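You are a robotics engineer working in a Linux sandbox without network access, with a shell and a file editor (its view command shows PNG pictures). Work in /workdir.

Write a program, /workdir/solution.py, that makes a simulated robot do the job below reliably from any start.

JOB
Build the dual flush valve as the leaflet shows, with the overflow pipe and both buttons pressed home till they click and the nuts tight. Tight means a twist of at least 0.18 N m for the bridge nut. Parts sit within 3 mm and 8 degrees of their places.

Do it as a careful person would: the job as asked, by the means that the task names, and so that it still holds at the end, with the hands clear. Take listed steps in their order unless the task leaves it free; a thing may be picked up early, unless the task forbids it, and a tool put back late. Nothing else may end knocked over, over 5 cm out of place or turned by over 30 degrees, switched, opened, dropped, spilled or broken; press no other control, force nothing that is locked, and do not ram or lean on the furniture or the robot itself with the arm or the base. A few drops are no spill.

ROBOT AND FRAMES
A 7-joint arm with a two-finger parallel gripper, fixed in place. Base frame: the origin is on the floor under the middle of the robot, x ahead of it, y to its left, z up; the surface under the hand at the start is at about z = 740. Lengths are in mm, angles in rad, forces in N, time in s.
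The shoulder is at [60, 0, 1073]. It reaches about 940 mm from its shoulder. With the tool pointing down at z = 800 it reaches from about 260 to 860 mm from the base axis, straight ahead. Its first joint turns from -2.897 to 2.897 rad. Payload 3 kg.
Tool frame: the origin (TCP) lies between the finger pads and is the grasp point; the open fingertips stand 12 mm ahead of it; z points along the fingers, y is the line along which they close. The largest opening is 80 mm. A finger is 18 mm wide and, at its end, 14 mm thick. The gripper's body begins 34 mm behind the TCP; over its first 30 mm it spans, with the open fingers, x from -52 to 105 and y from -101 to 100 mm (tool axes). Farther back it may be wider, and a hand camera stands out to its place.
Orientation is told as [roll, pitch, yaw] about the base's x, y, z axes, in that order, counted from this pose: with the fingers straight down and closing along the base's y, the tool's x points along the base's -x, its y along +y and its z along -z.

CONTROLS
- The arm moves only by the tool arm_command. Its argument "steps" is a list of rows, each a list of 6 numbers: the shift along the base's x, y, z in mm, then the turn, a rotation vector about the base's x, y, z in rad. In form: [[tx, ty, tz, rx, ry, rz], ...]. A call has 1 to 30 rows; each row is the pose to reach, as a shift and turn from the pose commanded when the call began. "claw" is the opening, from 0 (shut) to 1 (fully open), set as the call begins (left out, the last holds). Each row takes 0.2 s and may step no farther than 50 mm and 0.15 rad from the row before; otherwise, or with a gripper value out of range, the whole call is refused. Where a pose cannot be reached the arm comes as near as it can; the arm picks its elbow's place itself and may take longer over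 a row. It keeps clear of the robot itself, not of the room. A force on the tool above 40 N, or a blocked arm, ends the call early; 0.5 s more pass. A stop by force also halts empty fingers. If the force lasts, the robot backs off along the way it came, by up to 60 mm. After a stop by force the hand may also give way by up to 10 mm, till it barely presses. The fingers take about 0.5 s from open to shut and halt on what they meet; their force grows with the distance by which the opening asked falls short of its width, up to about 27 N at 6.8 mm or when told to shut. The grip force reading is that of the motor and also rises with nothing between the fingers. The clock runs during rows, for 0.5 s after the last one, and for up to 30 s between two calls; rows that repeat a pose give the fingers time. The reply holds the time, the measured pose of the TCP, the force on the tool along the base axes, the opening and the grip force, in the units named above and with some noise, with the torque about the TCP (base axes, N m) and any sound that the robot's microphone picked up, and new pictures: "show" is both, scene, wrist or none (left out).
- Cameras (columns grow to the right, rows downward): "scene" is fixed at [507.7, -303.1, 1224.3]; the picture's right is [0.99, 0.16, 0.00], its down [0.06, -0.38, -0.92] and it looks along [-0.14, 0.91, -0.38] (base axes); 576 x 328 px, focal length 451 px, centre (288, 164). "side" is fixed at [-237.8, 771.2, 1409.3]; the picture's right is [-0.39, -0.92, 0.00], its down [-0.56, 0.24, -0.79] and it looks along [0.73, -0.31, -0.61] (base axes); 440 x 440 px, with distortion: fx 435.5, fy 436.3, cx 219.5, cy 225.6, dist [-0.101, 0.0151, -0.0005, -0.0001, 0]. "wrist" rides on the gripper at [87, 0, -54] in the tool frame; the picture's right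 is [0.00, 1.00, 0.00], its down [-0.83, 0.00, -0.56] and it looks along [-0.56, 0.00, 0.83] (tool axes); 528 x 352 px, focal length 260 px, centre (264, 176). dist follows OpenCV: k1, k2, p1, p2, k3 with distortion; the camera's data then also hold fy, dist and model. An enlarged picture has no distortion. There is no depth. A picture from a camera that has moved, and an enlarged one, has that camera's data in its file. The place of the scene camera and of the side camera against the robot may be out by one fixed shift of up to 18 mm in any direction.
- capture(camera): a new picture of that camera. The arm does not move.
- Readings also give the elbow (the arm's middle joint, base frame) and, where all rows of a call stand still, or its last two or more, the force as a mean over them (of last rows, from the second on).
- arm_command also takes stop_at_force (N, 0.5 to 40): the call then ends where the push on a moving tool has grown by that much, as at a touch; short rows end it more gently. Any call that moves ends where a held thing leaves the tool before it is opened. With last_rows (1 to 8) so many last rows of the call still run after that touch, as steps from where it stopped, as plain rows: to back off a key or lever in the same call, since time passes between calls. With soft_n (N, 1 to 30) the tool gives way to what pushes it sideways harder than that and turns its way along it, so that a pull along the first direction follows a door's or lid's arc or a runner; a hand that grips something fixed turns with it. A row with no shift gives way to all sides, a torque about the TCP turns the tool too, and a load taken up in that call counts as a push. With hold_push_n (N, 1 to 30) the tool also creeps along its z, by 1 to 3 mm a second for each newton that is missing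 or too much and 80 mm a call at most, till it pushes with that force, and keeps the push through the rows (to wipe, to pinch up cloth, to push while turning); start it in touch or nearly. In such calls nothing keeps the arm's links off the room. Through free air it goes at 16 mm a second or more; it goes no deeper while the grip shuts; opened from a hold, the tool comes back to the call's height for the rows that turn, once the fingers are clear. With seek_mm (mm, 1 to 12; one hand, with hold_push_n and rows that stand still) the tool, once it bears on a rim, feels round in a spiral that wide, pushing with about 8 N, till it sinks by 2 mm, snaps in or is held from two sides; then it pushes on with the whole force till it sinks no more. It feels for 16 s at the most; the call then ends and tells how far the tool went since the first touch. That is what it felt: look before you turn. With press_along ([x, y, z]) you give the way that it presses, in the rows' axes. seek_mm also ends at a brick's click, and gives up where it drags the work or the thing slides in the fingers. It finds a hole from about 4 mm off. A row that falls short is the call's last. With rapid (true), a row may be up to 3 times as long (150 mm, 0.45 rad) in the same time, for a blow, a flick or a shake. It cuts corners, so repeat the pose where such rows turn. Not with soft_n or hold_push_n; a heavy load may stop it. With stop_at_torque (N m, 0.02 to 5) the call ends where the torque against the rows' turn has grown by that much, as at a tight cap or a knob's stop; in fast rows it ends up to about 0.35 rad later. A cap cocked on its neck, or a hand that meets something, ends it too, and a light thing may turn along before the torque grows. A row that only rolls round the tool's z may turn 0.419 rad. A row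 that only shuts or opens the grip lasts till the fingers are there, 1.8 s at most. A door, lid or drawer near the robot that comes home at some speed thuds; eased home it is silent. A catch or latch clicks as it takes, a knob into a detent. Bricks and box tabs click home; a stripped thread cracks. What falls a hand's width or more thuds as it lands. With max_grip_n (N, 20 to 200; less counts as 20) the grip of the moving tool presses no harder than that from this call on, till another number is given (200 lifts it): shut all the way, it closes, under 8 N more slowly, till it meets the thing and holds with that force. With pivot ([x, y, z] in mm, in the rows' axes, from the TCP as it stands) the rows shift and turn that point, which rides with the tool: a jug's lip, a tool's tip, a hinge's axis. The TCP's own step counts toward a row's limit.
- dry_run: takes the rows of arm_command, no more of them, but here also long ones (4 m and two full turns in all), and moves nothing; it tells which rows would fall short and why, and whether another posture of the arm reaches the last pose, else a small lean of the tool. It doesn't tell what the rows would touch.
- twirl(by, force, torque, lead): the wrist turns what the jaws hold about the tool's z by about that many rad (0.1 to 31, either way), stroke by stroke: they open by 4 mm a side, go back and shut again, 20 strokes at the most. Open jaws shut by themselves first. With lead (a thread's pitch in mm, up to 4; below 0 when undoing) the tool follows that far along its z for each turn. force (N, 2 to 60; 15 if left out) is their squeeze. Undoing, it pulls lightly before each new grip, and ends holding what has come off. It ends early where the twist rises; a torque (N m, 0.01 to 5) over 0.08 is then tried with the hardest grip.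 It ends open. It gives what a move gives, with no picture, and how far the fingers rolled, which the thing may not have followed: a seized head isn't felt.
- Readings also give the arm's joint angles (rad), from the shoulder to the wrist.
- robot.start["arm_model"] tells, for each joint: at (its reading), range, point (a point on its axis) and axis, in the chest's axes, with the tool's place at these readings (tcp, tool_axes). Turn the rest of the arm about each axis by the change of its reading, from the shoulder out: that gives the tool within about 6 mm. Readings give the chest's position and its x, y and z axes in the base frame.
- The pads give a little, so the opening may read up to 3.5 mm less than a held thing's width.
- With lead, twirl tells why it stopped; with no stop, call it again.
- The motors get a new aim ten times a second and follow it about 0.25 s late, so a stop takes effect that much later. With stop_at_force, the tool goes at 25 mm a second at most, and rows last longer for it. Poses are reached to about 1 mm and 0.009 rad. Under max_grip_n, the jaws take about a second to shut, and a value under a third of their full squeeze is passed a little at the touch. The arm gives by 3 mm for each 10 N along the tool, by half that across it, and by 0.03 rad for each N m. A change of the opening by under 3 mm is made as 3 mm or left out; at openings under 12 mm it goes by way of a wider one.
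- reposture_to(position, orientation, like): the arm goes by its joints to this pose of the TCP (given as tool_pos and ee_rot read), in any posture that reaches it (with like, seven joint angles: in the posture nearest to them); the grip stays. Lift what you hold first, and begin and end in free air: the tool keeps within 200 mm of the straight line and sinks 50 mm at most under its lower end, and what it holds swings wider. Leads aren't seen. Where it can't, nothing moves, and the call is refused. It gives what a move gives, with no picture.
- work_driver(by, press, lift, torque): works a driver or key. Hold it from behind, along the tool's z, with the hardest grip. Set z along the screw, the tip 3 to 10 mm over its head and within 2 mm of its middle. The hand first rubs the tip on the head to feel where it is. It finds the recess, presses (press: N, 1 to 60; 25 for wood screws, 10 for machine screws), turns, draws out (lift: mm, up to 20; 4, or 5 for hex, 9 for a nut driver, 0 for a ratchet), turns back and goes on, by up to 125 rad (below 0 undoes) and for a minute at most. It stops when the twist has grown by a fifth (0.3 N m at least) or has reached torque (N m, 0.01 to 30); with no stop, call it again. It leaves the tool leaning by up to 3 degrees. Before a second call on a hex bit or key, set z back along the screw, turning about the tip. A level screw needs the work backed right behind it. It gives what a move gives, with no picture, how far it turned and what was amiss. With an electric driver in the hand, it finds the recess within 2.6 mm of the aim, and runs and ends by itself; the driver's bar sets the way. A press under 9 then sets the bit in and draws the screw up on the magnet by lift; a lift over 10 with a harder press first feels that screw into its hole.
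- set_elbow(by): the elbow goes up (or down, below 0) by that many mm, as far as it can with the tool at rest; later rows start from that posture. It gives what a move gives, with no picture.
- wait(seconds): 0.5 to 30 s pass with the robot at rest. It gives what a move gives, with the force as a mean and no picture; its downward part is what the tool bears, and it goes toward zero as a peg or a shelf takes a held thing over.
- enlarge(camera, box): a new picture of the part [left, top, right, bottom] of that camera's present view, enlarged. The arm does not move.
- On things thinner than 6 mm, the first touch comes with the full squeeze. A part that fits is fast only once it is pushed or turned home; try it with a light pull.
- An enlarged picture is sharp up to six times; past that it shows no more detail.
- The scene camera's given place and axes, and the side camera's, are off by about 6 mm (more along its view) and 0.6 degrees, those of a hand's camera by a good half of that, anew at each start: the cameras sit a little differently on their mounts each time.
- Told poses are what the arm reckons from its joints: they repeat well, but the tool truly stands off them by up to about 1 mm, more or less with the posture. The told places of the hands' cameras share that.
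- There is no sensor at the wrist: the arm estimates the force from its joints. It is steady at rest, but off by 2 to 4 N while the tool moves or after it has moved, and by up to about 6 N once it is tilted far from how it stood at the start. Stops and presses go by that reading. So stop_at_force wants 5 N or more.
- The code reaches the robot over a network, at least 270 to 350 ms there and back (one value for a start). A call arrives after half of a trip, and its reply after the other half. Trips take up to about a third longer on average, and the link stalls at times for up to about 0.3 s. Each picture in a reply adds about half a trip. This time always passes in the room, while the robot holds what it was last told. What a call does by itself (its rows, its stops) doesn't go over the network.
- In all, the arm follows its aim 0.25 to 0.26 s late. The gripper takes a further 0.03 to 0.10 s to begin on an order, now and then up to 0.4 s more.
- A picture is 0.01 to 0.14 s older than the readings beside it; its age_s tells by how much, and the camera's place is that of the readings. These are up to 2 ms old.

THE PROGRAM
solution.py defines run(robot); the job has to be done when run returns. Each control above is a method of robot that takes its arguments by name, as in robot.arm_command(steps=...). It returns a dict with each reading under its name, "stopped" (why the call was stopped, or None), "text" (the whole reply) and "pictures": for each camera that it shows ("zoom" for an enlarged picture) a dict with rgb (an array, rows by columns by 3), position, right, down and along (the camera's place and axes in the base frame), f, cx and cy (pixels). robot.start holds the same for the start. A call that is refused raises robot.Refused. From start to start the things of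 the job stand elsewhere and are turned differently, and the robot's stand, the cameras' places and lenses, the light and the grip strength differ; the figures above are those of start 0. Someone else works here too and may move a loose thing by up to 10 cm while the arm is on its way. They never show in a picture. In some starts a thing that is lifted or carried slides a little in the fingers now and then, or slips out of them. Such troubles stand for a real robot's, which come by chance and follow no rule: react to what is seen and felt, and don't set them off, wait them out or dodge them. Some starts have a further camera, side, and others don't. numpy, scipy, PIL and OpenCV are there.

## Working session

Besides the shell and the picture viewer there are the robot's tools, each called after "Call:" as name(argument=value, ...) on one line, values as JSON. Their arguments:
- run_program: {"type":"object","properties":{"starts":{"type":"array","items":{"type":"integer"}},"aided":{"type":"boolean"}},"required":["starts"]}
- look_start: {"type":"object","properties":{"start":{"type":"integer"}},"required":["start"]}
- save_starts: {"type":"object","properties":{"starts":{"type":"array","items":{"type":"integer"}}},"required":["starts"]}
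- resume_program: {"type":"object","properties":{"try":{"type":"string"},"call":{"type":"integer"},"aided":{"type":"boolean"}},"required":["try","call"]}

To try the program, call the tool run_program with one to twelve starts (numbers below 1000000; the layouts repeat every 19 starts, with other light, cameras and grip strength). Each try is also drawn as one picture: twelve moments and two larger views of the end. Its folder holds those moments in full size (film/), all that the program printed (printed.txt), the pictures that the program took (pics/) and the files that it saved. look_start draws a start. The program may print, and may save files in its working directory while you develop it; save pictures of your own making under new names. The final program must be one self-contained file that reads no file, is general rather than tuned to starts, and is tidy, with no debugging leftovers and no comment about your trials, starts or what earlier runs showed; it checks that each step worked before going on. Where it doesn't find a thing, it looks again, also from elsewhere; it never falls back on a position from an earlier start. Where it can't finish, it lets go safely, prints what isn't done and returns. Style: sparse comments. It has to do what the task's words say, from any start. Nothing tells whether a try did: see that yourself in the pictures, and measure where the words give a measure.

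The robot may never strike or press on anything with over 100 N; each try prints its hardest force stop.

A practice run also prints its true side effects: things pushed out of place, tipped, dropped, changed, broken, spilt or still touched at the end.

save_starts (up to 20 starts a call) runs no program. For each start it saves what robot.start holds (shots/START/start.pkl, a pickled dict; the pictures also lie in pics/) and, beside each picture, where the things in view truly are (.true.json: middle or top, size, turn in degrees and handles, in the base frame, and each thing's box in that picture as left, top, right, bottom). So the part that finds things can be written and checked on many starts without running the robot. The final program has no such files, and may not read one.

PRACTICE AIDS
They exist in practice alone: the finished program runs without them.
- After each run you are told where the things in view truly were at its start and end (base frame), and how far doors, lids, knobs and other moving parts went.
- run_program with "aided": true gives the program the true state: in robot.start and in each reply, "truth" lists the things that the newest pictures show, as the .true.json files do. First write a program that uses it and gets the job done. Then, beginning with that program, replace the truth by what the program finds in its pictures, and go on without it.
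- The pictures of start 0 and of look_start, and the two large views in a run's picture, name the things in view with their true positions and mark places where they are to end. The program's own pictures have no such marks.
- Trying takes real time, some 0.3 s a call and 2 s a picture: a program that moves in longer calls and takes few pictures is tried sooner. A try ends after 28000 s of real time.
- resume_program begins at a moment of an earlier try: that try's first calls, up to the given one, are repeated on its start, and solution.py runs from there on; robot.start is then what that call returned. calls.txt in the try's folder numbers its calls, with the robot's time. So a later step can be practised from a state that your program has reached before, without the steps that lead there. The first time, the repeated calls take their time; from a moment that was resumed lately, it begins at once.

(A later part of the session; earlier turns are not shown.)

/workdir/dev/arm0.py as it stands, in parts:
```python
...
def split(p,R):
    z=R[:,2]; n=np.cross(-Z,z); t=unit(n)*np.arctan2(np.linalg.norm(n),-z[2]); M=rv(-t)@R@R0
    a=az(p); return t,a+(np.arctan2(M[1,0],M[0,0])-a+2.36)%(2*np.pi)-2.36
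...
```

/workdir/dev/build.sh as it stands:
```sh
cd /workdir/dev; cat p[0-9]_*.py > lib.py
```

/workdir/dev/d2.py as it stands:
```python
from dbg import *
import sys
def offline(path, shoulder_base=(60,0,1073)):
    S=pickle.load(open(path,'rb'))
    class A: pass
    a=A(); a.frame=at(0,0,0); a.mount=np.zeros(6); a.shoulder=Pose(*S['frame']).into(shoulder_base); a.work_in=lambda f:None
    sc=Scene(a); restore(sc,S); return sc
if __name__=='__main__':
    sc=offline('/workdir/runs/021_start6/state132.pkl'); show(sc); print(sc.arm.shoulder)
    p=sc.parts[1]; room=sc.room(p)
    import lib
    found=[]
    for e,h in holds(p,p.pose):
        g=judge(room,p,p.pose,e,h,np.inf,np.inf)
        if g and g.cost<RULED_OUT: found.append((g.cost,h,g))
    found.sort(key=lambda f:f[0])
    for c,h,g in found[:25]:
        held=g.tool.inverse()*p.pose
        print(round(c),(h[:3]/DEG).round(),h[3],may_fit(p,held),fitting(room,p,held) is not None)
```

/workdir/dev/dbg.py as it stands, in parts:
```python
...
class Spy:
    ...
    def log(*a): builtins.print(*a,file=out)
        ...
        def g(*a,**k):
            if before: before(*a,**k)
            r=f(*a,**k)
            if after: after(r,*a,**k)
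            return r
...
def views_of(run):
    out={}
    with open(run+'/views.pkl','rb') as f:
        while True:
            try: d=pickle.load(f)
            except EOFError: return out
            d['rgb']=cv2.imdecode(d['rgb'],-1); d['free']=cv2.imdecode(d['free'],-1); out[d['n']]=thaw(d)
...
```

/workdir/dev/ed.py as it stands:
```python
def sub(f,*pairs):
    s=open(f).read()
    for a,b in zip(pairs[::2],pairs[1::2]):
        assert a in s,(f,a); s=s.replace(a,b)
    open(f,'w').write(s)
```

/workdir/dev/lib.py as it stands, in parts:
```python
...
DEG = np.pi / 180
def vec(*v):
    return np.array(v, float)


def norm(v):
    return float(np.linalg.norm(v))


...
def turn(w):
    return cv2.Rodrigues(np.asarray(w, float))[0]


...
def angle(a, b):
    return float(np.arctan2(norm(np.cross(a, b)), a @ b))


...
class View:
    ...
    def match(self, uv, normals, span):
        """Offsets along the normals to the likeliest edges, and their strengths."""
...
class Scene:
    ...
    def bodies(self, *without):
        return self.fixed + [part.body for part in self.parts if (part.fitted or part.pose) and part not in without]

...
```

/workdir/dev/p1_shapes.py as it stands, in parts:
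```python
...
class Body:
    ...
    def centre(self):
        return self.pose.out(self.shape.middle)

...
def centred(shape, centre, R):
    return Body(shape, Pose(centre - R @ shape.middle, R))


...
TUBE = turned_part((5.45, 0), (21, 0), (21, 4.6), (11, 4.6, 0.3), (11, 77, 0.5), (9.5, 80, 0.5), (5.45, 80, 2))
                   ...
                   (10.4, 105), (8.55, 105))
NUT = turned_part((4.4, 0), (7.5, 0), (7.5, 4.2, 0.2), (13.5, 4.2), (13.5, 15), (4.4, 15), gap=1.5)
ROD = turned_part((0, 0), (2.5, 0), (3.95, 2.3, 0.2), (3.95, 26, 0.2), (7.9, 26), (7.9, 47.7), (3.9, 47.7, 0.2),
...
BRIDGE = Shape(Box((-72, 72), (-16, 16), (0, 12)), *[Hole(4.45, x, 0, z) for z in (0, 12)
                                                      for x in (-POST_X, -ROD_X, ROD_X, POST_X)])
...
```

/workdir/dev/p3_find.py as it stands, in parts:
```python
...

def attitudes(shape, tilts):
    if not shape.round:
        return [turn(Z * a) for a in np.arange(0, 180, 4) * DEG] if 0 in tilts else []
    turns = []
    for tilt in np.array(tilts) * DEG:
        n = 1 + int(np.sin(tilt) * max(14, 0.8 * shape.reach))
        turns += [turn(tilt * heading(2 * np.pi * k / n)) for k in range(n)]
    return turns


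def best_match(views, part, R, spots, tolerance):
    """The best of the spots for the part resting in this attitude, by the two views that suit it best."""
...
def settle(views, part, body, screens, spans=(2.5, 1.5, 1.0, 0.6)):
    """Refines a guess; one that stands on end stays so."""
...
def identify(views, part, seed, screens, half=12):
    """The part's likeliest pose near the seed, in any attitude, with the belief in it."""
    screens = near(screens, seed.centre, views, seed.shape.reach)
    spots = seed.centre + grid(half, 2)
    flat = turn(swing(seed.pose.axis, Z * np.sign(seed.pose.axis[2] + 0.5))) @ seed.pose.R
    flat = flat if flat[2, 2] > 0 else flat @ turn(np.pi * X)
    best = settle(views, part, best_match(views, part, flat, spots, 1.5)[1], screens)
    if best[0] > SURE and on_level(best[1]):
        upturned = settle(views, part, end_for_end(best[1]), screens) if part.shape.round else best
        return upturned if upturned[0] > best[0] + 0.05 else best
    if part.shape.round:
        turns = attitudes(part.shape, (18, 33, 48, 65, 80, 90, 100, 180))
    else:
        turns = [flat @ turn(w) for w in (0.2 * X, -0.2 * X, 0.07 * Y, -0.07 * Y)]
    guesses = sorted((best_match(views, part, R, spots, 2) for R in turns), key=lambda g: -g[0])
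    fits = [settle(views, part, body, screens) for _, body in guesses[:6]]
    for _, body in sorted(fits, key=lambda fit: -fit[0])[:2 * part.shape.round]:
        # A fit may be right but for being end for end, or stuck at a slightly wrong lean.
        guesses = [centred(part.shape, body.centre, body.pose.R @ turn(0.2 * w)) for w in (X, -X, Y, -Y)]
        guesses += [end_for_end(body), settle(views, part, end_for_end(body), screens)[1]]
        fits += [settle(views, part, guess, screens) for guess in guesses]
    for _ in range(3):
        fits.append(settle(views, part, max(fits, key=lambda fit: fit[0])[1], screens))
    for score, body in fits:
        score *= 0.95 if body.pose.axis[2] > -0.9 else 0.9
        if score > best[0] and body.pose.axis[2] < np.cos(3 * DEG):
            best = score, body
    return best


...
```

```bash
cd /workdir/dev; python3 - <<'EOF'
from ed import sub
sub('p3_find.py','''def attitudes(shape, tilts):
''','''def attitudes(shape, tilts, density=1.0):
''','n = 1 + int(np.sin(tilt) * max(14, 0.8 * shape.reach))','n = 1 + int(density * np.sin(tilt) * max(14, 0.8 * shape.reach))',
'''        turns = attitudes(part.shape, (18, 33, 48, 65, 80, 90, 100, 180))
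    else:
        turns = [flat @ turn(w) for w in (0.2 * X, -0.2 * X, 0.07 * Y, -0.07 * Y)]
    guesses = sorted((best_match(views, part, R, spots, 2) for R in turns), key=lambda g: -g[0])
    fits = [settle(views, part, body, screens) for _, body in guesses[:6]]
''','''        families = [attitudes(part.shape, tilts, density) for tilts, density in
                    (((18, 33, 48), 1.5), ((65, 80, 100), 1), ((97 if part.shape is TUBE else 90,), 2.5), ((180,), 1))]
    else:
        families = [[flat @ turn(w) for w in (0.2 * X, -0.2 * X, 0.45 * X, -0.45 * X, 0.1 * Y, -0.1 * Y)]]
    fits = [settle(views, part, seed, screens)]
    for turns in families:
        guesses = sorted((best_match(views, part, R, spots, 2) for R in turns), key=lambda g: -g[0])
        fits += [settle(views, part, body, screens) for _, body in guesses[:3]]
''')
sub('p1_shapes.py','(13.5, 15), (4.4, 15), gap=1.5)','(13.5, 15), (4.4, 15, 2.5), gap=1.5)')
EOF
sh build.sh
cat > b1.py <<'EOF'
from d2 import *
import glob,re
RUNS=[r for r in sorted(glob.glob('/workdir/runs/027_*')+glob.glob('/workdir/runs/03[01]_*'))]
half=int(sys.argv[1]); seen=set()
for run in RUNS[half::2]:
    V=views_of(run); sc=None
    for l in open(run+'/log.txt'):
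        m=re.match(r'== (bring|secure|survey).*#(\d+)',l)
        if m:
            try: sc=offline(run+'/state%s.pkl'%m[2])
            except FileNotFoundError: sc=None
        m=re.match(r'    id (.*) \[(\d+), (\d+)\] ([\d.]+) \[(.*)\] (\d+)',l)
        if not m or sc is None: continue
        p=[q for q in sc.parts if q.name==m[1]][0]; c=vec(*map(float,m[5].split())); key=(run,p.name,*np.round(c/15))
        if key in seen or (m[6]=='0' and float(m[4])>.6 and p.shape is not NUT): continue
        seen.add(key); views=[V[int(m[2])],V[int(m[3])]]; t0=time.time()
        if p.shape is BRIDGE: continue
        b,body=identify(views,p,centred(p.shape,c,np.eye(3)),[x for x in sc.bodies(p) if norm(x.centre-c)>10])
        print(run[-9:],m[2],p.name,'old',m[4],c,m[6],'new %.2f'%b,body.centre.round(),round(angle(body.pose.axis,Z)/DEG),'%.0fs'%(time.time()-t0),'<<<' if b<float(m[4])-.04 else '+++' if b>float(m[4])+.06 else '',flush=True)
EOF
export OMP_NUM_THREADS=1 OPENBLAS_NUM_THREADS=1; (timeout 560 python3 b1.py 0 > /tmp/a.txt 2>&1 & timeout 560 python3 b1.py 1 > /tmp/b.txt 2>&1; wait); cat /tmp/a.txt /tmp/b.txt | wc -l;  cat /tmp/a.txt /tmp/b.txt | grep -E "<<<|\+\+\+|Error|nut" | cut -c1-150
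```

```text
165
7_start77 541 overflow pipe old 0.57 [-275.  -35.   52.] 0 new 0.67 [-275.  -35.   52.] 0 0s +++
7_start80 742 blue push rod old 0.57 [122. 113.   1.] 75 new 0.33 [124. 113.   5.] 62 1s <<<
7_start87 364 overflow pipe old 0.58 [-275.  -35.   52.] 0 new 0.69 [-275.  -35.   52.] 0 0s +++
7_start87 809 right bridge nut old 0.65 [-114.   94.    3.] 42 new 0.69 [-114.   94.    3.] 42 1s 
0_start87 375 right bridge nut old 0.68 [-114.   93.    3.] 44 new 0.71 [-114.   93.    3.] 44 1s 
0_start87 584 right bridge nut old 0.70 [-140. -152.    8.] 0 new 0.71 [-140. -152.    8.] 0 0s 
0_start90 675 left bridge nut old 0.71 [141.  -8.   8.] 0 new 0.73 [141.  -8.   7.] 0 0s 
0_start90 802 right bridge nut old 0.71 [173. -31.   8.] 0 new 0.77 [173. -31.   8.] 0 0s +++
_start105 560 left bridge nut old 0.69 [296.  37.   8.] 0 new 0.74 [296.  37.   8.] 0 0s 
_start105 622 right bridge nut old 0.66 [271. -16.   8.] 0 new 0.74 [271. -16.   8.] 0 0s +++
_start105 696 right bridge nut old 0.67 [95.  4.  8.] 0 new 0.73 [95.  4.  8.] 0 1s 
_start105 727 right bridge nut old 0.67 [-220. -150.    7.] 0 new 0.71 [-220. -150.    8.] 0 0s 
_start105 1372 small button old 0.31 [-167. -130.   11.] 139 new 0.64 [-167. -130.   11.] 85 0s +++
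_start107 817 left bridge nut old 0.65 [ -35. -109.    7.] 0 new 0.70 [ -35. -109.    8.] 0 0s 
_start107 885 right bridge nut old 0.70 [ 127. -204.    3.] 40 new 0.73 [ 127. -204.    3.] 40 0s 
_start107 908 right bridge nut old 0.65 [-240. -151.    7.] 0 new 0.70 [-240. -151.    7.] 0 0s 
_start107 994 right bridge nut old 0.36 [-51. -22.  22.] 0 new 0.66 [-52. -22.  23.] 12 1s +++
_start107 1001 right bridge nut old 0.44 [-53.  87.  10.] 108 new 0.43 [-55.  86.  16.] 80 1s 
_start107 1008 right bridge nut old 0.35 [-2. 87. 12.] 105 new 0.47 [ 9. 85. 13.] 79 1s +++
_start107 1015 right bridge nut old 0.47 [-31.  85.  13.] 80 new 0.49 [-45.  85.  14.] 79 1s 
_start107 1023 right bridge nut old 0.45 [-0. 60. 25.] 23 new 0.51 [ 0. 59. 24.] 19 1s 
_start107 1030 right bridge nut old 0.35 [43. 66. 29.] 109 new 0.35 [37. 66. 29.] 109 1s 
_start107 1091 right bridge nut old 0.32 [ 35. -66.  13.] 60 new 0.34 [ 46. -66.  13.] 60 1s 
_start107 1098 right bridge nut old 0.39 [34. 84. 14.] 80 new 0.40 [36. 84. 14.] 80 1s 
_start107 1112 right bridge nut old 0.37 [17. 86. 10.] 107 new 0.45 [27. 85. 14.] 78 1s +++
_start107 1213 right bridge nut old 0.44 [69. 84. 10.] 80 new 0.45 [66. 84. 11.] 81 1s 
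_start107 1228 right bridge nut old 0.45 [-55.  86.   5.] 109 new 0.32 [-65.  87.  10.] 67 1s <<<
_start107 1319 right bridge nut old 0.44 [-42.  86.  15.] 80 new 0.45 [-44.  86.  15.] 80 1s 
_start107 1326 right bridge nut old 0.38 [63. 84. 13.] 81 new 0.41 [55. 84. 13.] 80 1s 
_start107 1335 right bridge nut old 0.46 [ 5. 84.  3.] 107 new 0.51 [ 9. 84.  3.] 107 1s 
_start107 1349 right bridge nut old 0.44 [45. 83.  8.] 81 new 0.37 [59. 84. 11.] 97 1s <<<
_start107 1355 right bridge nut old 0.33 [15. 80. 29.] 78 new 0.36 [ 3. 72. 24.] 63 1s 
_start107 1417 right bridge nut old 0.33 [54.  1. 29.] 90 new 0.34 [55.  1. 28.] 90 1s 
_start107 1430 right bridge nut old 0.31 [-55. -54.  29.] 66 new 0.34 [-48. -65.  11.] 59 1s 
_start107 1438 right bridge nut old 0.39 [12. 86.  7.] 108 new 0.45 [20. 85. 14.] 79 1s 
_start107 1525 right bridge nut old 0.41 [-52.  82.  28.] 91 new 0.46 [-47.  82.  20.] 90 1s 
_start107 1542 right bridge nut old 0.32 [65. 65. 29.] 68 new 0.34 [65. 65. 29.] 68 1s 
_start107 1557 right bridge nut old 0.34 [-70.  86.  11.] 103 new 0.40 [-79.  82.  20.] 90 1s 
_start107 1734 right bridge nut old 0.32 [52.  2. 25.] 45 new 0.33 [49.  8. 30.] 90 1s 
7_start78 605 right bridge nut old 0.58 [ 202. -211.    5.] 91 new 0.54 [ 202. -212.    5.] 91 0s <<<
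7_start78 626 right bridge nut old 0.66 [-136. -145.   14.] 91 new 0.68 [-136. -145.   14.] 90 0s 
7_start85 665 overflow pipe old 0.51 [-275.  -33.   53.] 180 new 0.61 [-275.  -33.   53.] 0 0s +++
7_start85 685 overflow pipe old 0.52 [-218. -151.   10.] 90 new 0.60 [-218. -151.   12.] 90 1s +++
7_start85 863 right bridge nut old 0.60 [ 188. -205.    2.] 40 new 0.62 [ 188. -205.    2.] 40 1s 
0_start76 642 left bridge nut old 0.69 [288. -52.   7.] 0 new 0.73 [288. -52.   7.] 0 0s 
0_start76 714 left bridge nut old 0.69 [179. -15.   7.] 0 new 0.74 [179. -15.   7.] 0 0s 
0_start76 970 green push rod old 0.47 [98. 54.  7.] 89 new 0.62 [112.  42.   7.] 91 1s +++
0_start76 977 green push rod old 0.51 [99. 54.  8.] 89 new 0.68 [112.  42.   8.] 90 1s +++
0_start86 650 left bridge nut old 0.60 [296.  37.   8.] 0 new 0.70 [296.  37.   8.] 0 0s +++
0_start86 713 right bridge nut old 0.70 [271. -15.   7.] 0 new 0.72 [271. -15.   8.] 0 0s 
0_start89 655 overflow pipe old 0.37 [-283.  -49.   53.] 0 new 0.59 [-282.  -50.   52.] 0 0s +++
0_start89 754 left bridge nut old 0.64 [245.  84.   7.] 0 new 0.67 [245.  84.   7.] 0 0s 
0_start89 820 left bridge nut old 0.33 [233.  71.  10.] 60 new 0.36 [225.  71.   9.] 60 0s 
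0_start89 831 left bridge nut old 0.62 [106.  69.   7.] 180 new 0.61 [106.  69.   7.] 180 1s 
0_start89 843 left bridge nut old 0.63 [106.  69.   8.] 178 new 0.62 [106.  69.   8.] 178 1s 
0_start91 866 left bridge nut old 0.66 [114.  26.   7.] 0 new 0.71 [114.  26.   7.] 0 0s 
0_start91 922 right bridge nut old 0.57 [  78. -202.    2.] 46 new 0.62 [  78. -202.    3.] 45 0s 
0_start91 943 right bridge nut old 0.67 [220. -90.   7.] 0 new 0.72 [220. -90.   7.] 0 0s 
_start100 609 left bridge nut old 0.65 [135. -84.   7.] 0 new 0.74 [135. -84.   7.] 0 0s +++
_start100 684 left bridge nut old 0.50 [ 69. -42.  22.] 0 new 0.64 [ 68. -43.  21.] 3 1s +++
_start100 693 left bridge nut old 0.30 [-58.  87.  24.] 113 new 0.33 [-54.  88.  23.] 64 1s 
_start100 721 left bridge nut old 0.34 [23. 17. 26.] 43 new 0.34 [11.  6. 22.] 0 1s 
_start100 775 left bridge nut old 0.67 [ 221. -130.    7.] 0 new 0.72 [ 221. -130.    7.] 0 0s 
_start104 695 left bridge nut old 0.62 [117. -12.   8.] 178 new 0.62 [117. -12.   8.] 178 0s 
_start104 701 left bridge nut old 0.34 [ 57. -55.  28.] 65 new 0.37 [ 57. -64.  11.] 62 1s 
_start104 707 left bridge nut old 0.35 [117. -12.   4.] 30 new 0.62 [117. -12.   7.] 178 0s +++
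_start104 714 left bridge nut old 0.31 [-65.  86.  13.] 105 new 0.34 [-64.  86.  12.] 105 1s 
_start104 746 left bridge nut old 0.35 [-224. -153.   14.] 54 new 0.70 [-224. -152.   14.] 90 0s +++
_start104 808 left bridge nut old 0.46 [-43.  86.  15.] 76 new 0.43 [-48.  87.  17.] 76 1s 
_start104 839 left bridge nut old 0.33 [ 5. 72. 27.] 74 new 0.54 [ 5. 59. 24.] 24 1s +++
_start104 1106 left bridge nut old 0.37 [ 4. 61. 26.] 90 new 0.46 [ 4. 55. 21.] 27 1s +++
_start104 1114 left bridge nut old 0.36 [61. 85. 14.] 78 new 0.35 [59. 85. 14.] 78 1s 
_start104 1203 left bridge nut old 0.37 [ 5. 86. 14.] 76 new 0.45 [17. 85. 11.] 76 1s +++
_start104 1289 left bridge nut old 0.32 [ 53. -65.  12.] 62 new 0.40 [ 58. -63.   9.] 62 1s +++
_start104 1315 left bridge nut old 0.42 [18.  1. 29.] 87 new 0.51 [16.  0. 28.] 57 1s +++
_start104 1404 left bridge nut old 0.34 [-46.  87.  26.] 71 new 0.35 [-59.  86.  13.] 105 1s 
_start104 1413 left bridge nut old 0.30 [68. 83. 29.] 89 new 0.32 [70. 83. 29.] 89 1s 
_start104 1489 left bridge nut old 0.31 [-62.  88.  25.] 114 new 0.41 [-64.  86.  11.] 86 1s +++
_start104 1684 left bridge nut old 0.42 [ 8. 61. 28.] 29 new 0.47 [ 4. 55. 21.] 33 1s 
_start106 638 right bridge nut old 0.68 [-114.   93.    2.] 44 new 0.68 [-114.   93.    2.] 44 0s 
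_start106 867 left bridge nut old 0.37 [130. -66.  14.] 54 new 0.64 [133. -65.  14.] 90 0s +++
_start106 878 left bridge nut old 0.35 [-62.  86.  14.] 74 new 0.32 [-68.  86.  14.] 106 1s 
_start106 906 left bridge nut old 0.69 [-143. -148.    7.] 0 new 0.72 [-142. -148.    7.] 0 0s 
_start106 991 left bridge nut old 0.75 [-142. -148.    8.] 0 new 0.78 [-142. -148.    8.] 0 0s 
_start106 1063 left bridge nut old 0.33 [54. 72. 30.] 108 new 0.35 [54. 72. 30.] 108 1s 
_start106 1093 left bridge nut old 0.30 [-52.   0.  27.] 90 new 0.32 [-55.   0.  28.] 90 1s 
_start106 1191 left bridge nut old 0.41 [-11.  71.  27.] 107 new 0.55 [ 5. 59. 24.] 24 1s +++
_start106 1255 left bridge nut old 0.34 [-46.  85.  13.] 74 new 0.35 [-58.  85.  12.] 74 1s 
_start106 1365 left bridge nut old 0.35 [ 58. -65.  12.] 62 new 0.34 [ 65. -65.  13.] 61 1s 
_start106 1486 left bridge nut old 0.64 [-15.   3.  27.] 54 new 0.29 [-28.  -9.  29.] 108 1s <<<
_start106 1572 left bridge nut old 0.65 [-143. -149.    8.] 3 new 0.70 [-143. -149.    8.] 0 0s 
_start106 1771 left bridge nut old 0.54 [ 0. 60. 25.] 25 new 0.42 [ 2. 57. 22.] 21 1s <<<
_start106 1854 left bridge nut old 0.34 [72. 85. 12.] 76 new 0.32 [60. 72. 29.] 108 1s 
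_start106 1878 left bridge nut old 0.72 [-142. -148.    7.] 0 new 0.75 [-142. -148.    7.] 0 0s 
```

```bash
cd /workdir/dev; ls; wc -l p*_*.py lib.py; cat build.sh; cat p0_head.py p1_shapes.py
```

```text
__pycache__
arm0.py
b1.py
base0.py
build.sh
c1.py
cal.pkl
cu.py
d0.py
d1.py
d10.py
d11.py
d12.py
d13.py
d14.py
d2.py
d3.py
d4.py
d5.py
d6.py
d6b.py
d7.py
d8.py
d9.py
data.py
dbg.py
drv.py
ed.py
exp1.py
g0.py
g1.py
g2.py
g3.py
g4.py
g5.py
gt.pkl
gt.py
leaf.pkl
lib.py
m1.py
m2.py
m3.py
m4.py
m5.py
m6.py
measure.py
mont.py
p0_head.py
p1_shapes.py
p2_vision.py
p3_find.py
p4_arm.py
p5_plan.py
p6_job.py
p7_work.py
par.sh
stand.pkl
state126.pkl
stress.py
t0.py
t1.py
v0.py
    92 p0_head.py
   318 p1_shapes.py
   254 p2_vision.py
   199 p3_find.py
   203 p4_arm.py
   364 p5_plan.py
   254 p6_job.py
   328 p7_work.py
  2012 lib.py
  4024 total
cd /workdir/dev; cat p[0-9]_*.py > lib.py
"""Builds the dual flush valve. Lengths are in mm, angles in rad, forces in N."""
from contextlib import suppress
from dataclasses import dataclass
from functools import cache
from itertools import product

import cv2
import numpy as np
from scipy.spatial.transform import Rotation

X, Y, Z = np.eye(3)
DEG = np.pi / 180


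def vec(*v):
    return np.array(v, float)


def norm(v):
    return float(np.linalg.norm(v))


def unit(v):
    return v / max(norm(v), 1e-9)


def turn(w):
    return cv2.Rodrigues(np.asarray(w, float))[0]


def turn_of(R):
    return Rotation.from_matrix(R).as_rotvec()


def angle(a, b):
    return float(np.arctan2(norm(np.cross(a, b)), a @ b))


def swing(a, b):
    """The shortest turn that takes direction a to direction b."""
    n = np.cross(a, b)
    if norm(n) < 1e-8:
        n = np.cross(a, X if abs(a[0]) < 0.9 else Y)
    return unit(n) * angle(a, b)


def level(v):
    return v * vec(1, 1, 0)


def heading(a):
    return vec(np.cos(a), np.sin(a), 0)


def grid(half, step, e1=X, e2=Y):
    t = np.arange(-int(half / step), int(half / step) + 1) * step
    return (t[:, None, None] * e1 + t[None, :, None] * e2).reshape(-1, 3)


@dataclass
class Pose:
    p: np.ndarray
    R: np.ndarray

    def out(self, P):
        return np.asarray(P, float) @ self.R.T + self.p

    def into(self, P):
        return (np.asarray(P, float) - self.p) @ self.R

    def __mul__(self, other):
        return Pose(self.out(other.p), self.R @ other.R)

    def inverse(self):
        return Pose(-self.p @ self.R, self.R.T)

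    def moved(self, d):
        return Pose(self.p + d, self.R)

    def turned(self, w, about):
        T = turn(w)
        return Pose(about + T @ (self.p - about), T @ self.R)

    @property
    def axis(self):
        return self.R[:, 2]


def at(x, y, z, yaw=0.0):
    return Pose(vec(x, y, z), turn(Z * yaw))


# ---------------------------------------------------------------- shapes

class Lathe:
    """A solid of revolution; a third number in a profile point weighs its rim as an edge."""

    CELL = 0.2

    def __init__(self, profile, x=0.0, y=0.0):
        self.origin = vec(x, y, 0)
        self.rz = np.array([p[:2] for p in profile], float)
        self.radius = self.rz[:, 0].max()
        self.lo = self.origin + vec(-self.radius, -self.radius, self.rz[:, 1].min())
        self.hi = self.origin + vec(self.radius, self.radius, self.rz[:, 1].max())
        cells = np.round((self.rz - [0, self.lo[2] - 1]) / self.CELL).astype(np.int32)
        solid = np.zeros(cells.max(0)[::-1] + 6, np.uint8)
        self.solid = cv2.erode(cv2.fillPoly(solid, [cells], 1), np.ones((3, 3))) > 0
        self.rims = [(p[0], p[1], p[2] if len(p) > 2 else 1) for p in profile if p[0] > 0]
        walls = [(a, b) for a, b in zip(self.rz, self.rz[1:]) if b[1] > a[1]]
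        self.walls = walls
        self.drums = np.array([(max(a[0], b[0]), a[1], b[1]) for a, b in walls])

    def inside(self, P):
        P = P - self.origin
        i = np.clip((P[..., 2] - self.lo[2] + 1) / self.CELL + 0.5, 0, self.solid.shape[0] - 1)
        j = np.minimum(np.hypot(P[..., 0], P[..., 1]) / self.CELL + 0.5, self.solid.shape[1] - 1)
        return self.solid[i.astype(int), j.astype(int)]

    def distance(self, P):
        P = P - self.origin
        r, z0, z1 = self.drums.T
        dr = np.hypot(P[:, 0], P[:, 1])[:, None] - r
        dz = np.maximum(z0 - P[:, 2:], P[:, 2:] - z1)
        return (np.hypot(dr.clip(0), dz.clip(0)) + np.maximum(dr, dz).clip(None, 0)).min(1)

    def ring(self, r, z, gap):
        n = max(12, int(2 * np.pi * r / gap))
        a = np.arange(n) * 2 * np.pi / n
        return np.c_[r * np.cos(a), r * np.sin(a), np.full(n, z)] + self.origin

    def skin(self, gap):
        rings = [self.ring(*(a + t * (b - a)), gap) for a, b in self.walls
                 for t in np.linspace(0, 1, 2 + int((b[1] - a[1]) / gap))]
        return np.vstack(rings)

    def hulls(self):
        return [np.vstack([self.ring(r + 1.5, z, 6) for z in (z0 - 1.5, z1 + 1.5)]) for r, z0, z1 in self.drums]

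    def edges(self, eye, gap):
        rows = []
        for r, z, weight in self.rims:
            if weight:
                P = self.ring(r, z, gap)
                rows.append(np.c_[P, np.cross(Z, P - self.origin) / r, np.full(len(P), weight)])
        e = eye - self.origin
        for (r0, z0), (r1, z1) in self.walls:
            k = (r0 + (r1 - r0) / (z1 - z0) * (e[2] - z0)) / max(np.hypot(e[0], e[1]), 1e-6)
            if abs(k) < 1 and z1 - z0 > 2.5:
                for side in (1, -1):
                    out = heading(np.arctan2(e[1], e[0]) + side * np.arccos(k))
                    ends = self.origin + r0 * out + z0 * Z, self.origin + r1 * out + z1 * Z
                    rows.append(line_samples(*ends, gap))
        return np.vstack(rows)


class Box:
    def __init__(self, xs, ys, zs):
        self.lo, self.hi = np.sort(np.array([xs, ys, zs], float), 1).T
        self.corners = np.array(list(product(*zip(self.lo, self.hi))))

    def inside(self, P):
        return ((P > self.lo + 0.2) & (P < self.hi - 0.2)).all(-1)

    def distance(self, P):
        d = np.maximum(self.lo - P, P - self.hi)
        return np.linalg.norm(d.clip(0), axis=1) + d.max(1).clip(None, 0)

    def skin(self, gap):
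        axes = [np.linspace(a, b, 2 + int((b - a) / gap)) for a, b in zip(self.lo, self.hi)]
        P = np.stack(np.meshgrid(*axes), -1).reshape(-1, 3)
        return P[~self.inside(P)]

    def hulls(self):
        return [self.corners + 2 * np.sign(self.corners - self.corners.mean(0))]

    def edges(self, eye, gap):
        c = self.corners
        return np.vstack([line_samples(c[i], c[i | k], gap)
                          for i in range(8) for k in (1, 2, 4) if not i & k])


class Hole(Lathe):
    """The rim of a hole in a level face."""

    def __init__(self, r, x, y, z):
        super().__init__([(r, z, 2)], x, y)

    def distance(self, P):
        return np.full(len(P), np.inf)

    def skin(self, gap):
        return np.zeros((0, 3))


def line_samples(a, b, gap):
    n = max(1, round(norm(b - a) / gap))
    t = (np.arange(n)[:, None] + 0.5) / n
    return np.c_[a + t * (b - a), np.tile(unit(b - a), (n, 1)), np.ones(n)]


RAY_STEPS = np.r_[np.arange(0.5, 6, 0.5), np.arange(6, 30, 1.5), np.arange(30, 200, 4)]


class Shape:
    def __init__(self, *pieces, gap=2.5):
        self.pieces, self.gap = pieces, gap
        self.lo = np.min([p.lo for p in pieces], 0)
        self.hi = np.max([p.hi for p in pieces], 0)
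        self.middle = (self.lo + self.hi) / 2
        self.reach = norm(self.hi - self.lo) / 2
        self.round = len(pieces) == 1 and isinstance(pieces[0], Lathe)
        self.points = np.vstack([p.skin(max(gap, self.reach / 12)) for p in pieces])
        self.known_edges = {}

    def distance(self, P):
        return np.min([p.distance(P) for p in self.pieces], 0)

    def hides(self, P, eye):
        """Which of the points this shape hides from the eye, all in its own frame."""
        d = eye - P
        d /= np.linalg.norm(d, axis=1)[:, None]
        start = (((self.middle - P) * d).sum(1) - self.reach).clip(0)
        steps = RAY_STEPS[RAY_STEPS < 2 * self.reach]
        Q = P[:, None] + (start[:, None] + steps)[..., None] * d[:, None]
        return np.any([p.inside(Q).any(1) for p in self.pieces], 0)

    def seen_edges(self, eye):
        E = np.vstack([p.edges(eye, self.gap) for p in self.pieces])
        return E[~self.hides(E[:, :3], eye)]

    def edges(self, eye):
        """Points, tangents and weights of the edges that show from the eye."""
        d = eye - self.middle
        rise, spin = np.arctan2(d[2], np.hypot(d[0], d[1])), np.arctan2(d[1], d[0])
        step = 0.04 if self.round else 0.2 if isinstance(self.pieces[0], Box) else 0.06
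        key = round(rise / step), 0 if self.round else round(spin / step), round(np.log(norm(d)) / 0.2)
        if key not in self.known_edges:
            way = np.cos(key[0] * step) * heading(key[1] * step) + np.sin(key[0] * step) * Z
            self.known_edges[key] = self.seen_edges(self.middle + np.exp(key[2] * 0.2) * way)
        E, T = self.known_edges[key], turn(-Z * spin * self.round)
        return E[:, :3] @ T, E[:, 3:6] @ T, E[:, 6]


@dataclass
class Body:
    shape: Shape
    pose: Pose

    @property
    def centre(self):
        return self.pose.out(self.shape.middle)

    @property
    def points(self):
        return self.pose.out(self.shape.points)

    def distance(self, P):
        return self.shape.distance(self.pose.into(P))

    def hides(self, P, eye):
        return self.shape.hides(self.pose.into(P), self.pose.into(eye))

    def edges(self, eye):
        P, T, weight = self.shape.edges(self.pose.into(eye))
        return self.pose.out(P), T @ self.pose.R.T, weight


def centred(shape, centre, R):
    return Body(shape, Pose(centre - R @ shape.middle, R))


def end_for_end(body):
    return centred(body.shape, body.centre, body.pose.R @ turn(np.pi * X))


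# The jig's frame: origin on the board under the stem, x along the bridge, y to the pipe's socket.
POST_X, POST_SHOULDER, POST_TOP = 56.0, 134.3, 165.0
STEM_TOP, SEAT_TOP, BASE_TOP = 100.0, 29.5, 14.6
SOCKET_Y, SOCKET_TOP = 52.0, 33.6
TABLE_TOP = -9.0
POST = [(0, BASE_TOP), (11, BASE_TOP), (11, 21.5), (7, 21.5, 0.5), (7, POST_SHOULDER),
        (3.9, POST_SHOULDER, 0.3), (3.9, 164, 0), (3, POST_TOP), (0, POST_TOP)]
STAND = Shape(
    Lathe([(0, BASE_TOP), (33.9, BASE_TOP), (33.9, 19.5), (22.65, 19.5, 0.3), (22.65, SEAT_TOP),
           (4.95, SEAT_TOP, 0.5), (4.95, 97, 0), (3.1, STEM_TOP), (0, STEM_TOP)]),
    Lathe(POST, POST_X), Lathe(POST, -POST_X),
    Lathe([(12.3, BASE_TOP, 0), (16.5, BASE_TOP), (16.5, SOCKET_TOP), (12.3, SOCKET_TOP)], 0, SOCKET_Y))
BASE = Box((-80, 80), (-53, 77), (0, BASE_TOP))
WHOLE_STAND = Shape(*STAND.pieces, BASE, gap=5)
ORIGIN = at(0, 0, 0)
# The stand is loose: this is where it was last seen.
VALVE = Body(WHOLE_STAND, ORIGIN)
BOARD = Box((-320, 320), (-194.5, 85.5), (TABLE_TOP, 0))
BLOCK = Box((135, 215), (26, 54), (0, 28))
PEG = Lathe([(0, 0), (9, 0), (9, 10), (4.5, 10), (4.5, 18), (0, 18)], -140, 30.4)
SEAL_REST = at(*PEG.origin[:2], 10)
LEAFLET = Shape(Box((-210, 210), (0, 297), (-6, 0)), gap=6)
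LEAFLET_LEAN = 60 * DEG
ROD_X, BRIDGE_TOP = 17.0, POST_SHOULDER + 12


def turned_part(*profile, gap=2.0):
    return Shape(Lathe(profile), gap=gap)


def collar(r, h):
    return turned_part((11.5, 0), (r, 0), (r, h - 1.7, 0.5), (r - 1.45, h, 0.5), (11.5, h))


def button(r):
    return turned_part((4.3, 0), (r, 0), (r, 8.3, 0.7), (r - 1.5, 9.5, 0), (r - 1.5, 10.5, 0), (r, 11.8, 0.7),
                       (r - 2, 14), (0, 14), (0, 8), (4.3, 8, 0), gap=1.5)


SEAL = turned_part((5.25, 0, 0.3), (25.9, 0), (25.9, 5, 0.5), (5.25, 5))
TUBE = turned_part((5.45, 0), (21, 0), (21, 4.6), (11, 4.6, 0.3), (11, 77, 0.5), (9.5, 80, 0.5), (5.45, 80, 2))
PIPE = turned_part((8.55, 0), (10.4, 0), (10.4, 1.6, 0), (11.8, 1.6, 0.7), (11.8, 103.4, 0.7), (10.4, 103.4, 0),
                   (10.4, 105), (8.55, 105))
NUT = turned_part((4.4, 0), (7.5, 0), (7.5, 4.2, 0.2), (13.5, 4.2), (13.5, 15), (4.4, 15, 2.5), gap=1.5)
ROD = turned_part((0, 0), (2.5, 0), (3.95, 2.3, 0.2), (3.95, 26, 0.2), (7.9, 26), (7.9, 47.7), (3.9, 47.7, 0.2),
                  (3.9, 54.5, 0.3), (2.7, 56, 0.5), (0, 56), gap=1.5)
BRIDGE = Shape(Box((-72, 72), (-16, 16), (0, 12)), *[Hole(4.45, x, 0, z) for z in (0, 12)
                                                      for x in (-POST_X, -ROD_X, ROD_X, POST_X)])


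@dataclass(eq=False)
class Part:
    """The pads bear on the band, girth apart, with the TCP at grip.
    seat is its pose on the stand, tip the top of what guides it there: the part onto, or the stand.
    Once fitted it is on that guide, lift above its seat; locked means clicked home or tight."""

    name: str
    shape: Shape
    colour: str
    girth: float
    band: tuple
    grip: float
    seat: Pose
    tip: float
    onto: "Part" = None
    pose: Pose = None
    fitted: bool = False
    lift: float = 0.0
    locked: bool = False
    done: bool = False

    @property
    def clicks(self):
        return self.shape is PIPE or self.colour == "chrome"

    @property
    def proud(self):
        """How high it rests above its seat till it is pressed or screwed home."""
        return 8.0 if self.shape is NUT else 3.0 * self.clicks

    @property
    def place(self):
        return VALVE.pose * self.seat

    @property
    def body(self):
        return Body(self.shape, self.place.moved(Z * self.lift) if self.fitted else self.pose)


def kit():
    """The parts in the leaflet's order."""
    flange, tube_top = SEAT_TOP + 10.5, SEAT_TOP + 85.5
    rod_foot, rod_top = BRIDGE_TOP - 26, BRIDGE_TOP + 30
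    tube = Part("lift tube", TUBE, "white", 22, (20, 77), 68, at(0, 0, SEAT_TOP + 5.5), STEM_TOP)
    bridge = Part("valve bridge", BRIDGE, "grey", 32, (0, 12), 13, at(0, 0, POST_SHOULDER), POST_TOP)
    green, blue = (Part(f"{colour} push rod", ROD, colour, 16, (26, 48), 43, at(x, 0, rod_foot), BRIDGE_TOP, bridge)
                   for colour, x in (("green", -ROD_X), ("blue", ROD_X)))
    return [
        Part("flush seal", SEAL, "black", 52, (0, 5), 8, at(0, 0, SEAT_TOP), STEM_TOP),
        tube,
        Part("ballast ring", collar(19, 11), "gold", 38, (0, 9), 13, at(0, 0, flange), tube_top, tube),
        Part("large float", collar(25, 26), "blue", 50, (0, 24), 25, at(0, 0, flange + 11.2), tube_top, tube),
        Part("small float", collar(21, 20), "green", 42, (0, 18), 18, at(0, 0, flange + 37.4), tube_top, tube),
        Part("overflow pipe", PIPE, "grey", 24, (35, 102), 88, at(0, SOCKET_Y, BASE_TOP + 1.5), SOCKET_TOP),
        bridge,
        Part("left bridge nut", NUT, "black", 27, (4, 15), 15, at(-POST_X, 0, BRIDGE_TOP), POST_TOP),
        Part("right bridge nut", NUT, "black", 27, (4, 15), 15, at(POST_X, 0, BRIDGE_TOP), POST_TOP),
        green,
        blue,
        Part("small button", button(11), "chrome", 22, (0, 12), 14, at(-ROD_X, 0, rod_top - 7.4), rod_top, green),
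        Part("large button", button(15), "chrome", 30, (0, 12), 14, at(ROD_X, 0, rod_top - 7.4), rod_top, blue)]


def fingers(width):
    steps = (9, 14, -7, 12), (10.5, 20, -15, -7), (10.5, 26, -34, -15)
    return [Box((-x, x), (side * width / 2, side * (width / 2 + y)), z) for side in (1, -1) for x, y, *z in steps]


def floor(P):
    """The height of what lies under each point."""
    z = np.where(np.hypot(P[..., 0] - PEG.origin[0], P[..., 1] - PEG.origin[1]) < PEG.radius, 10.0, TABLE_TOP)
    for box, Q in (BOARD, P), (BASE, VALVE.pose.into(P)), (BLOCK, P):
        x, y = Q[..., 0], Q[..., 1]
        over = (x > box.lo[0]) & (x < box.hi[0]) & (y > box.lo[1]) & (y < box.hi[1])
        z = np.maximum(z, np.where(over, box.hi[2], TABLE_TOP))
    return z


def resting(shape, R, spots):
    """Where the middle of the shape, turned by R, comes to rest over each spot."""
    P = (shape.points - shape.middle) @ R.T
    P = P[P[:, 2] < P[:, 2].min() + 12]
    P = P[np.argsort(P[:, 2])][::1 + len(P) // 40]
    return np.c_[spots[:, :2], (floor(P + spots[:, None]) - P[:, 2]).max(1)]
```

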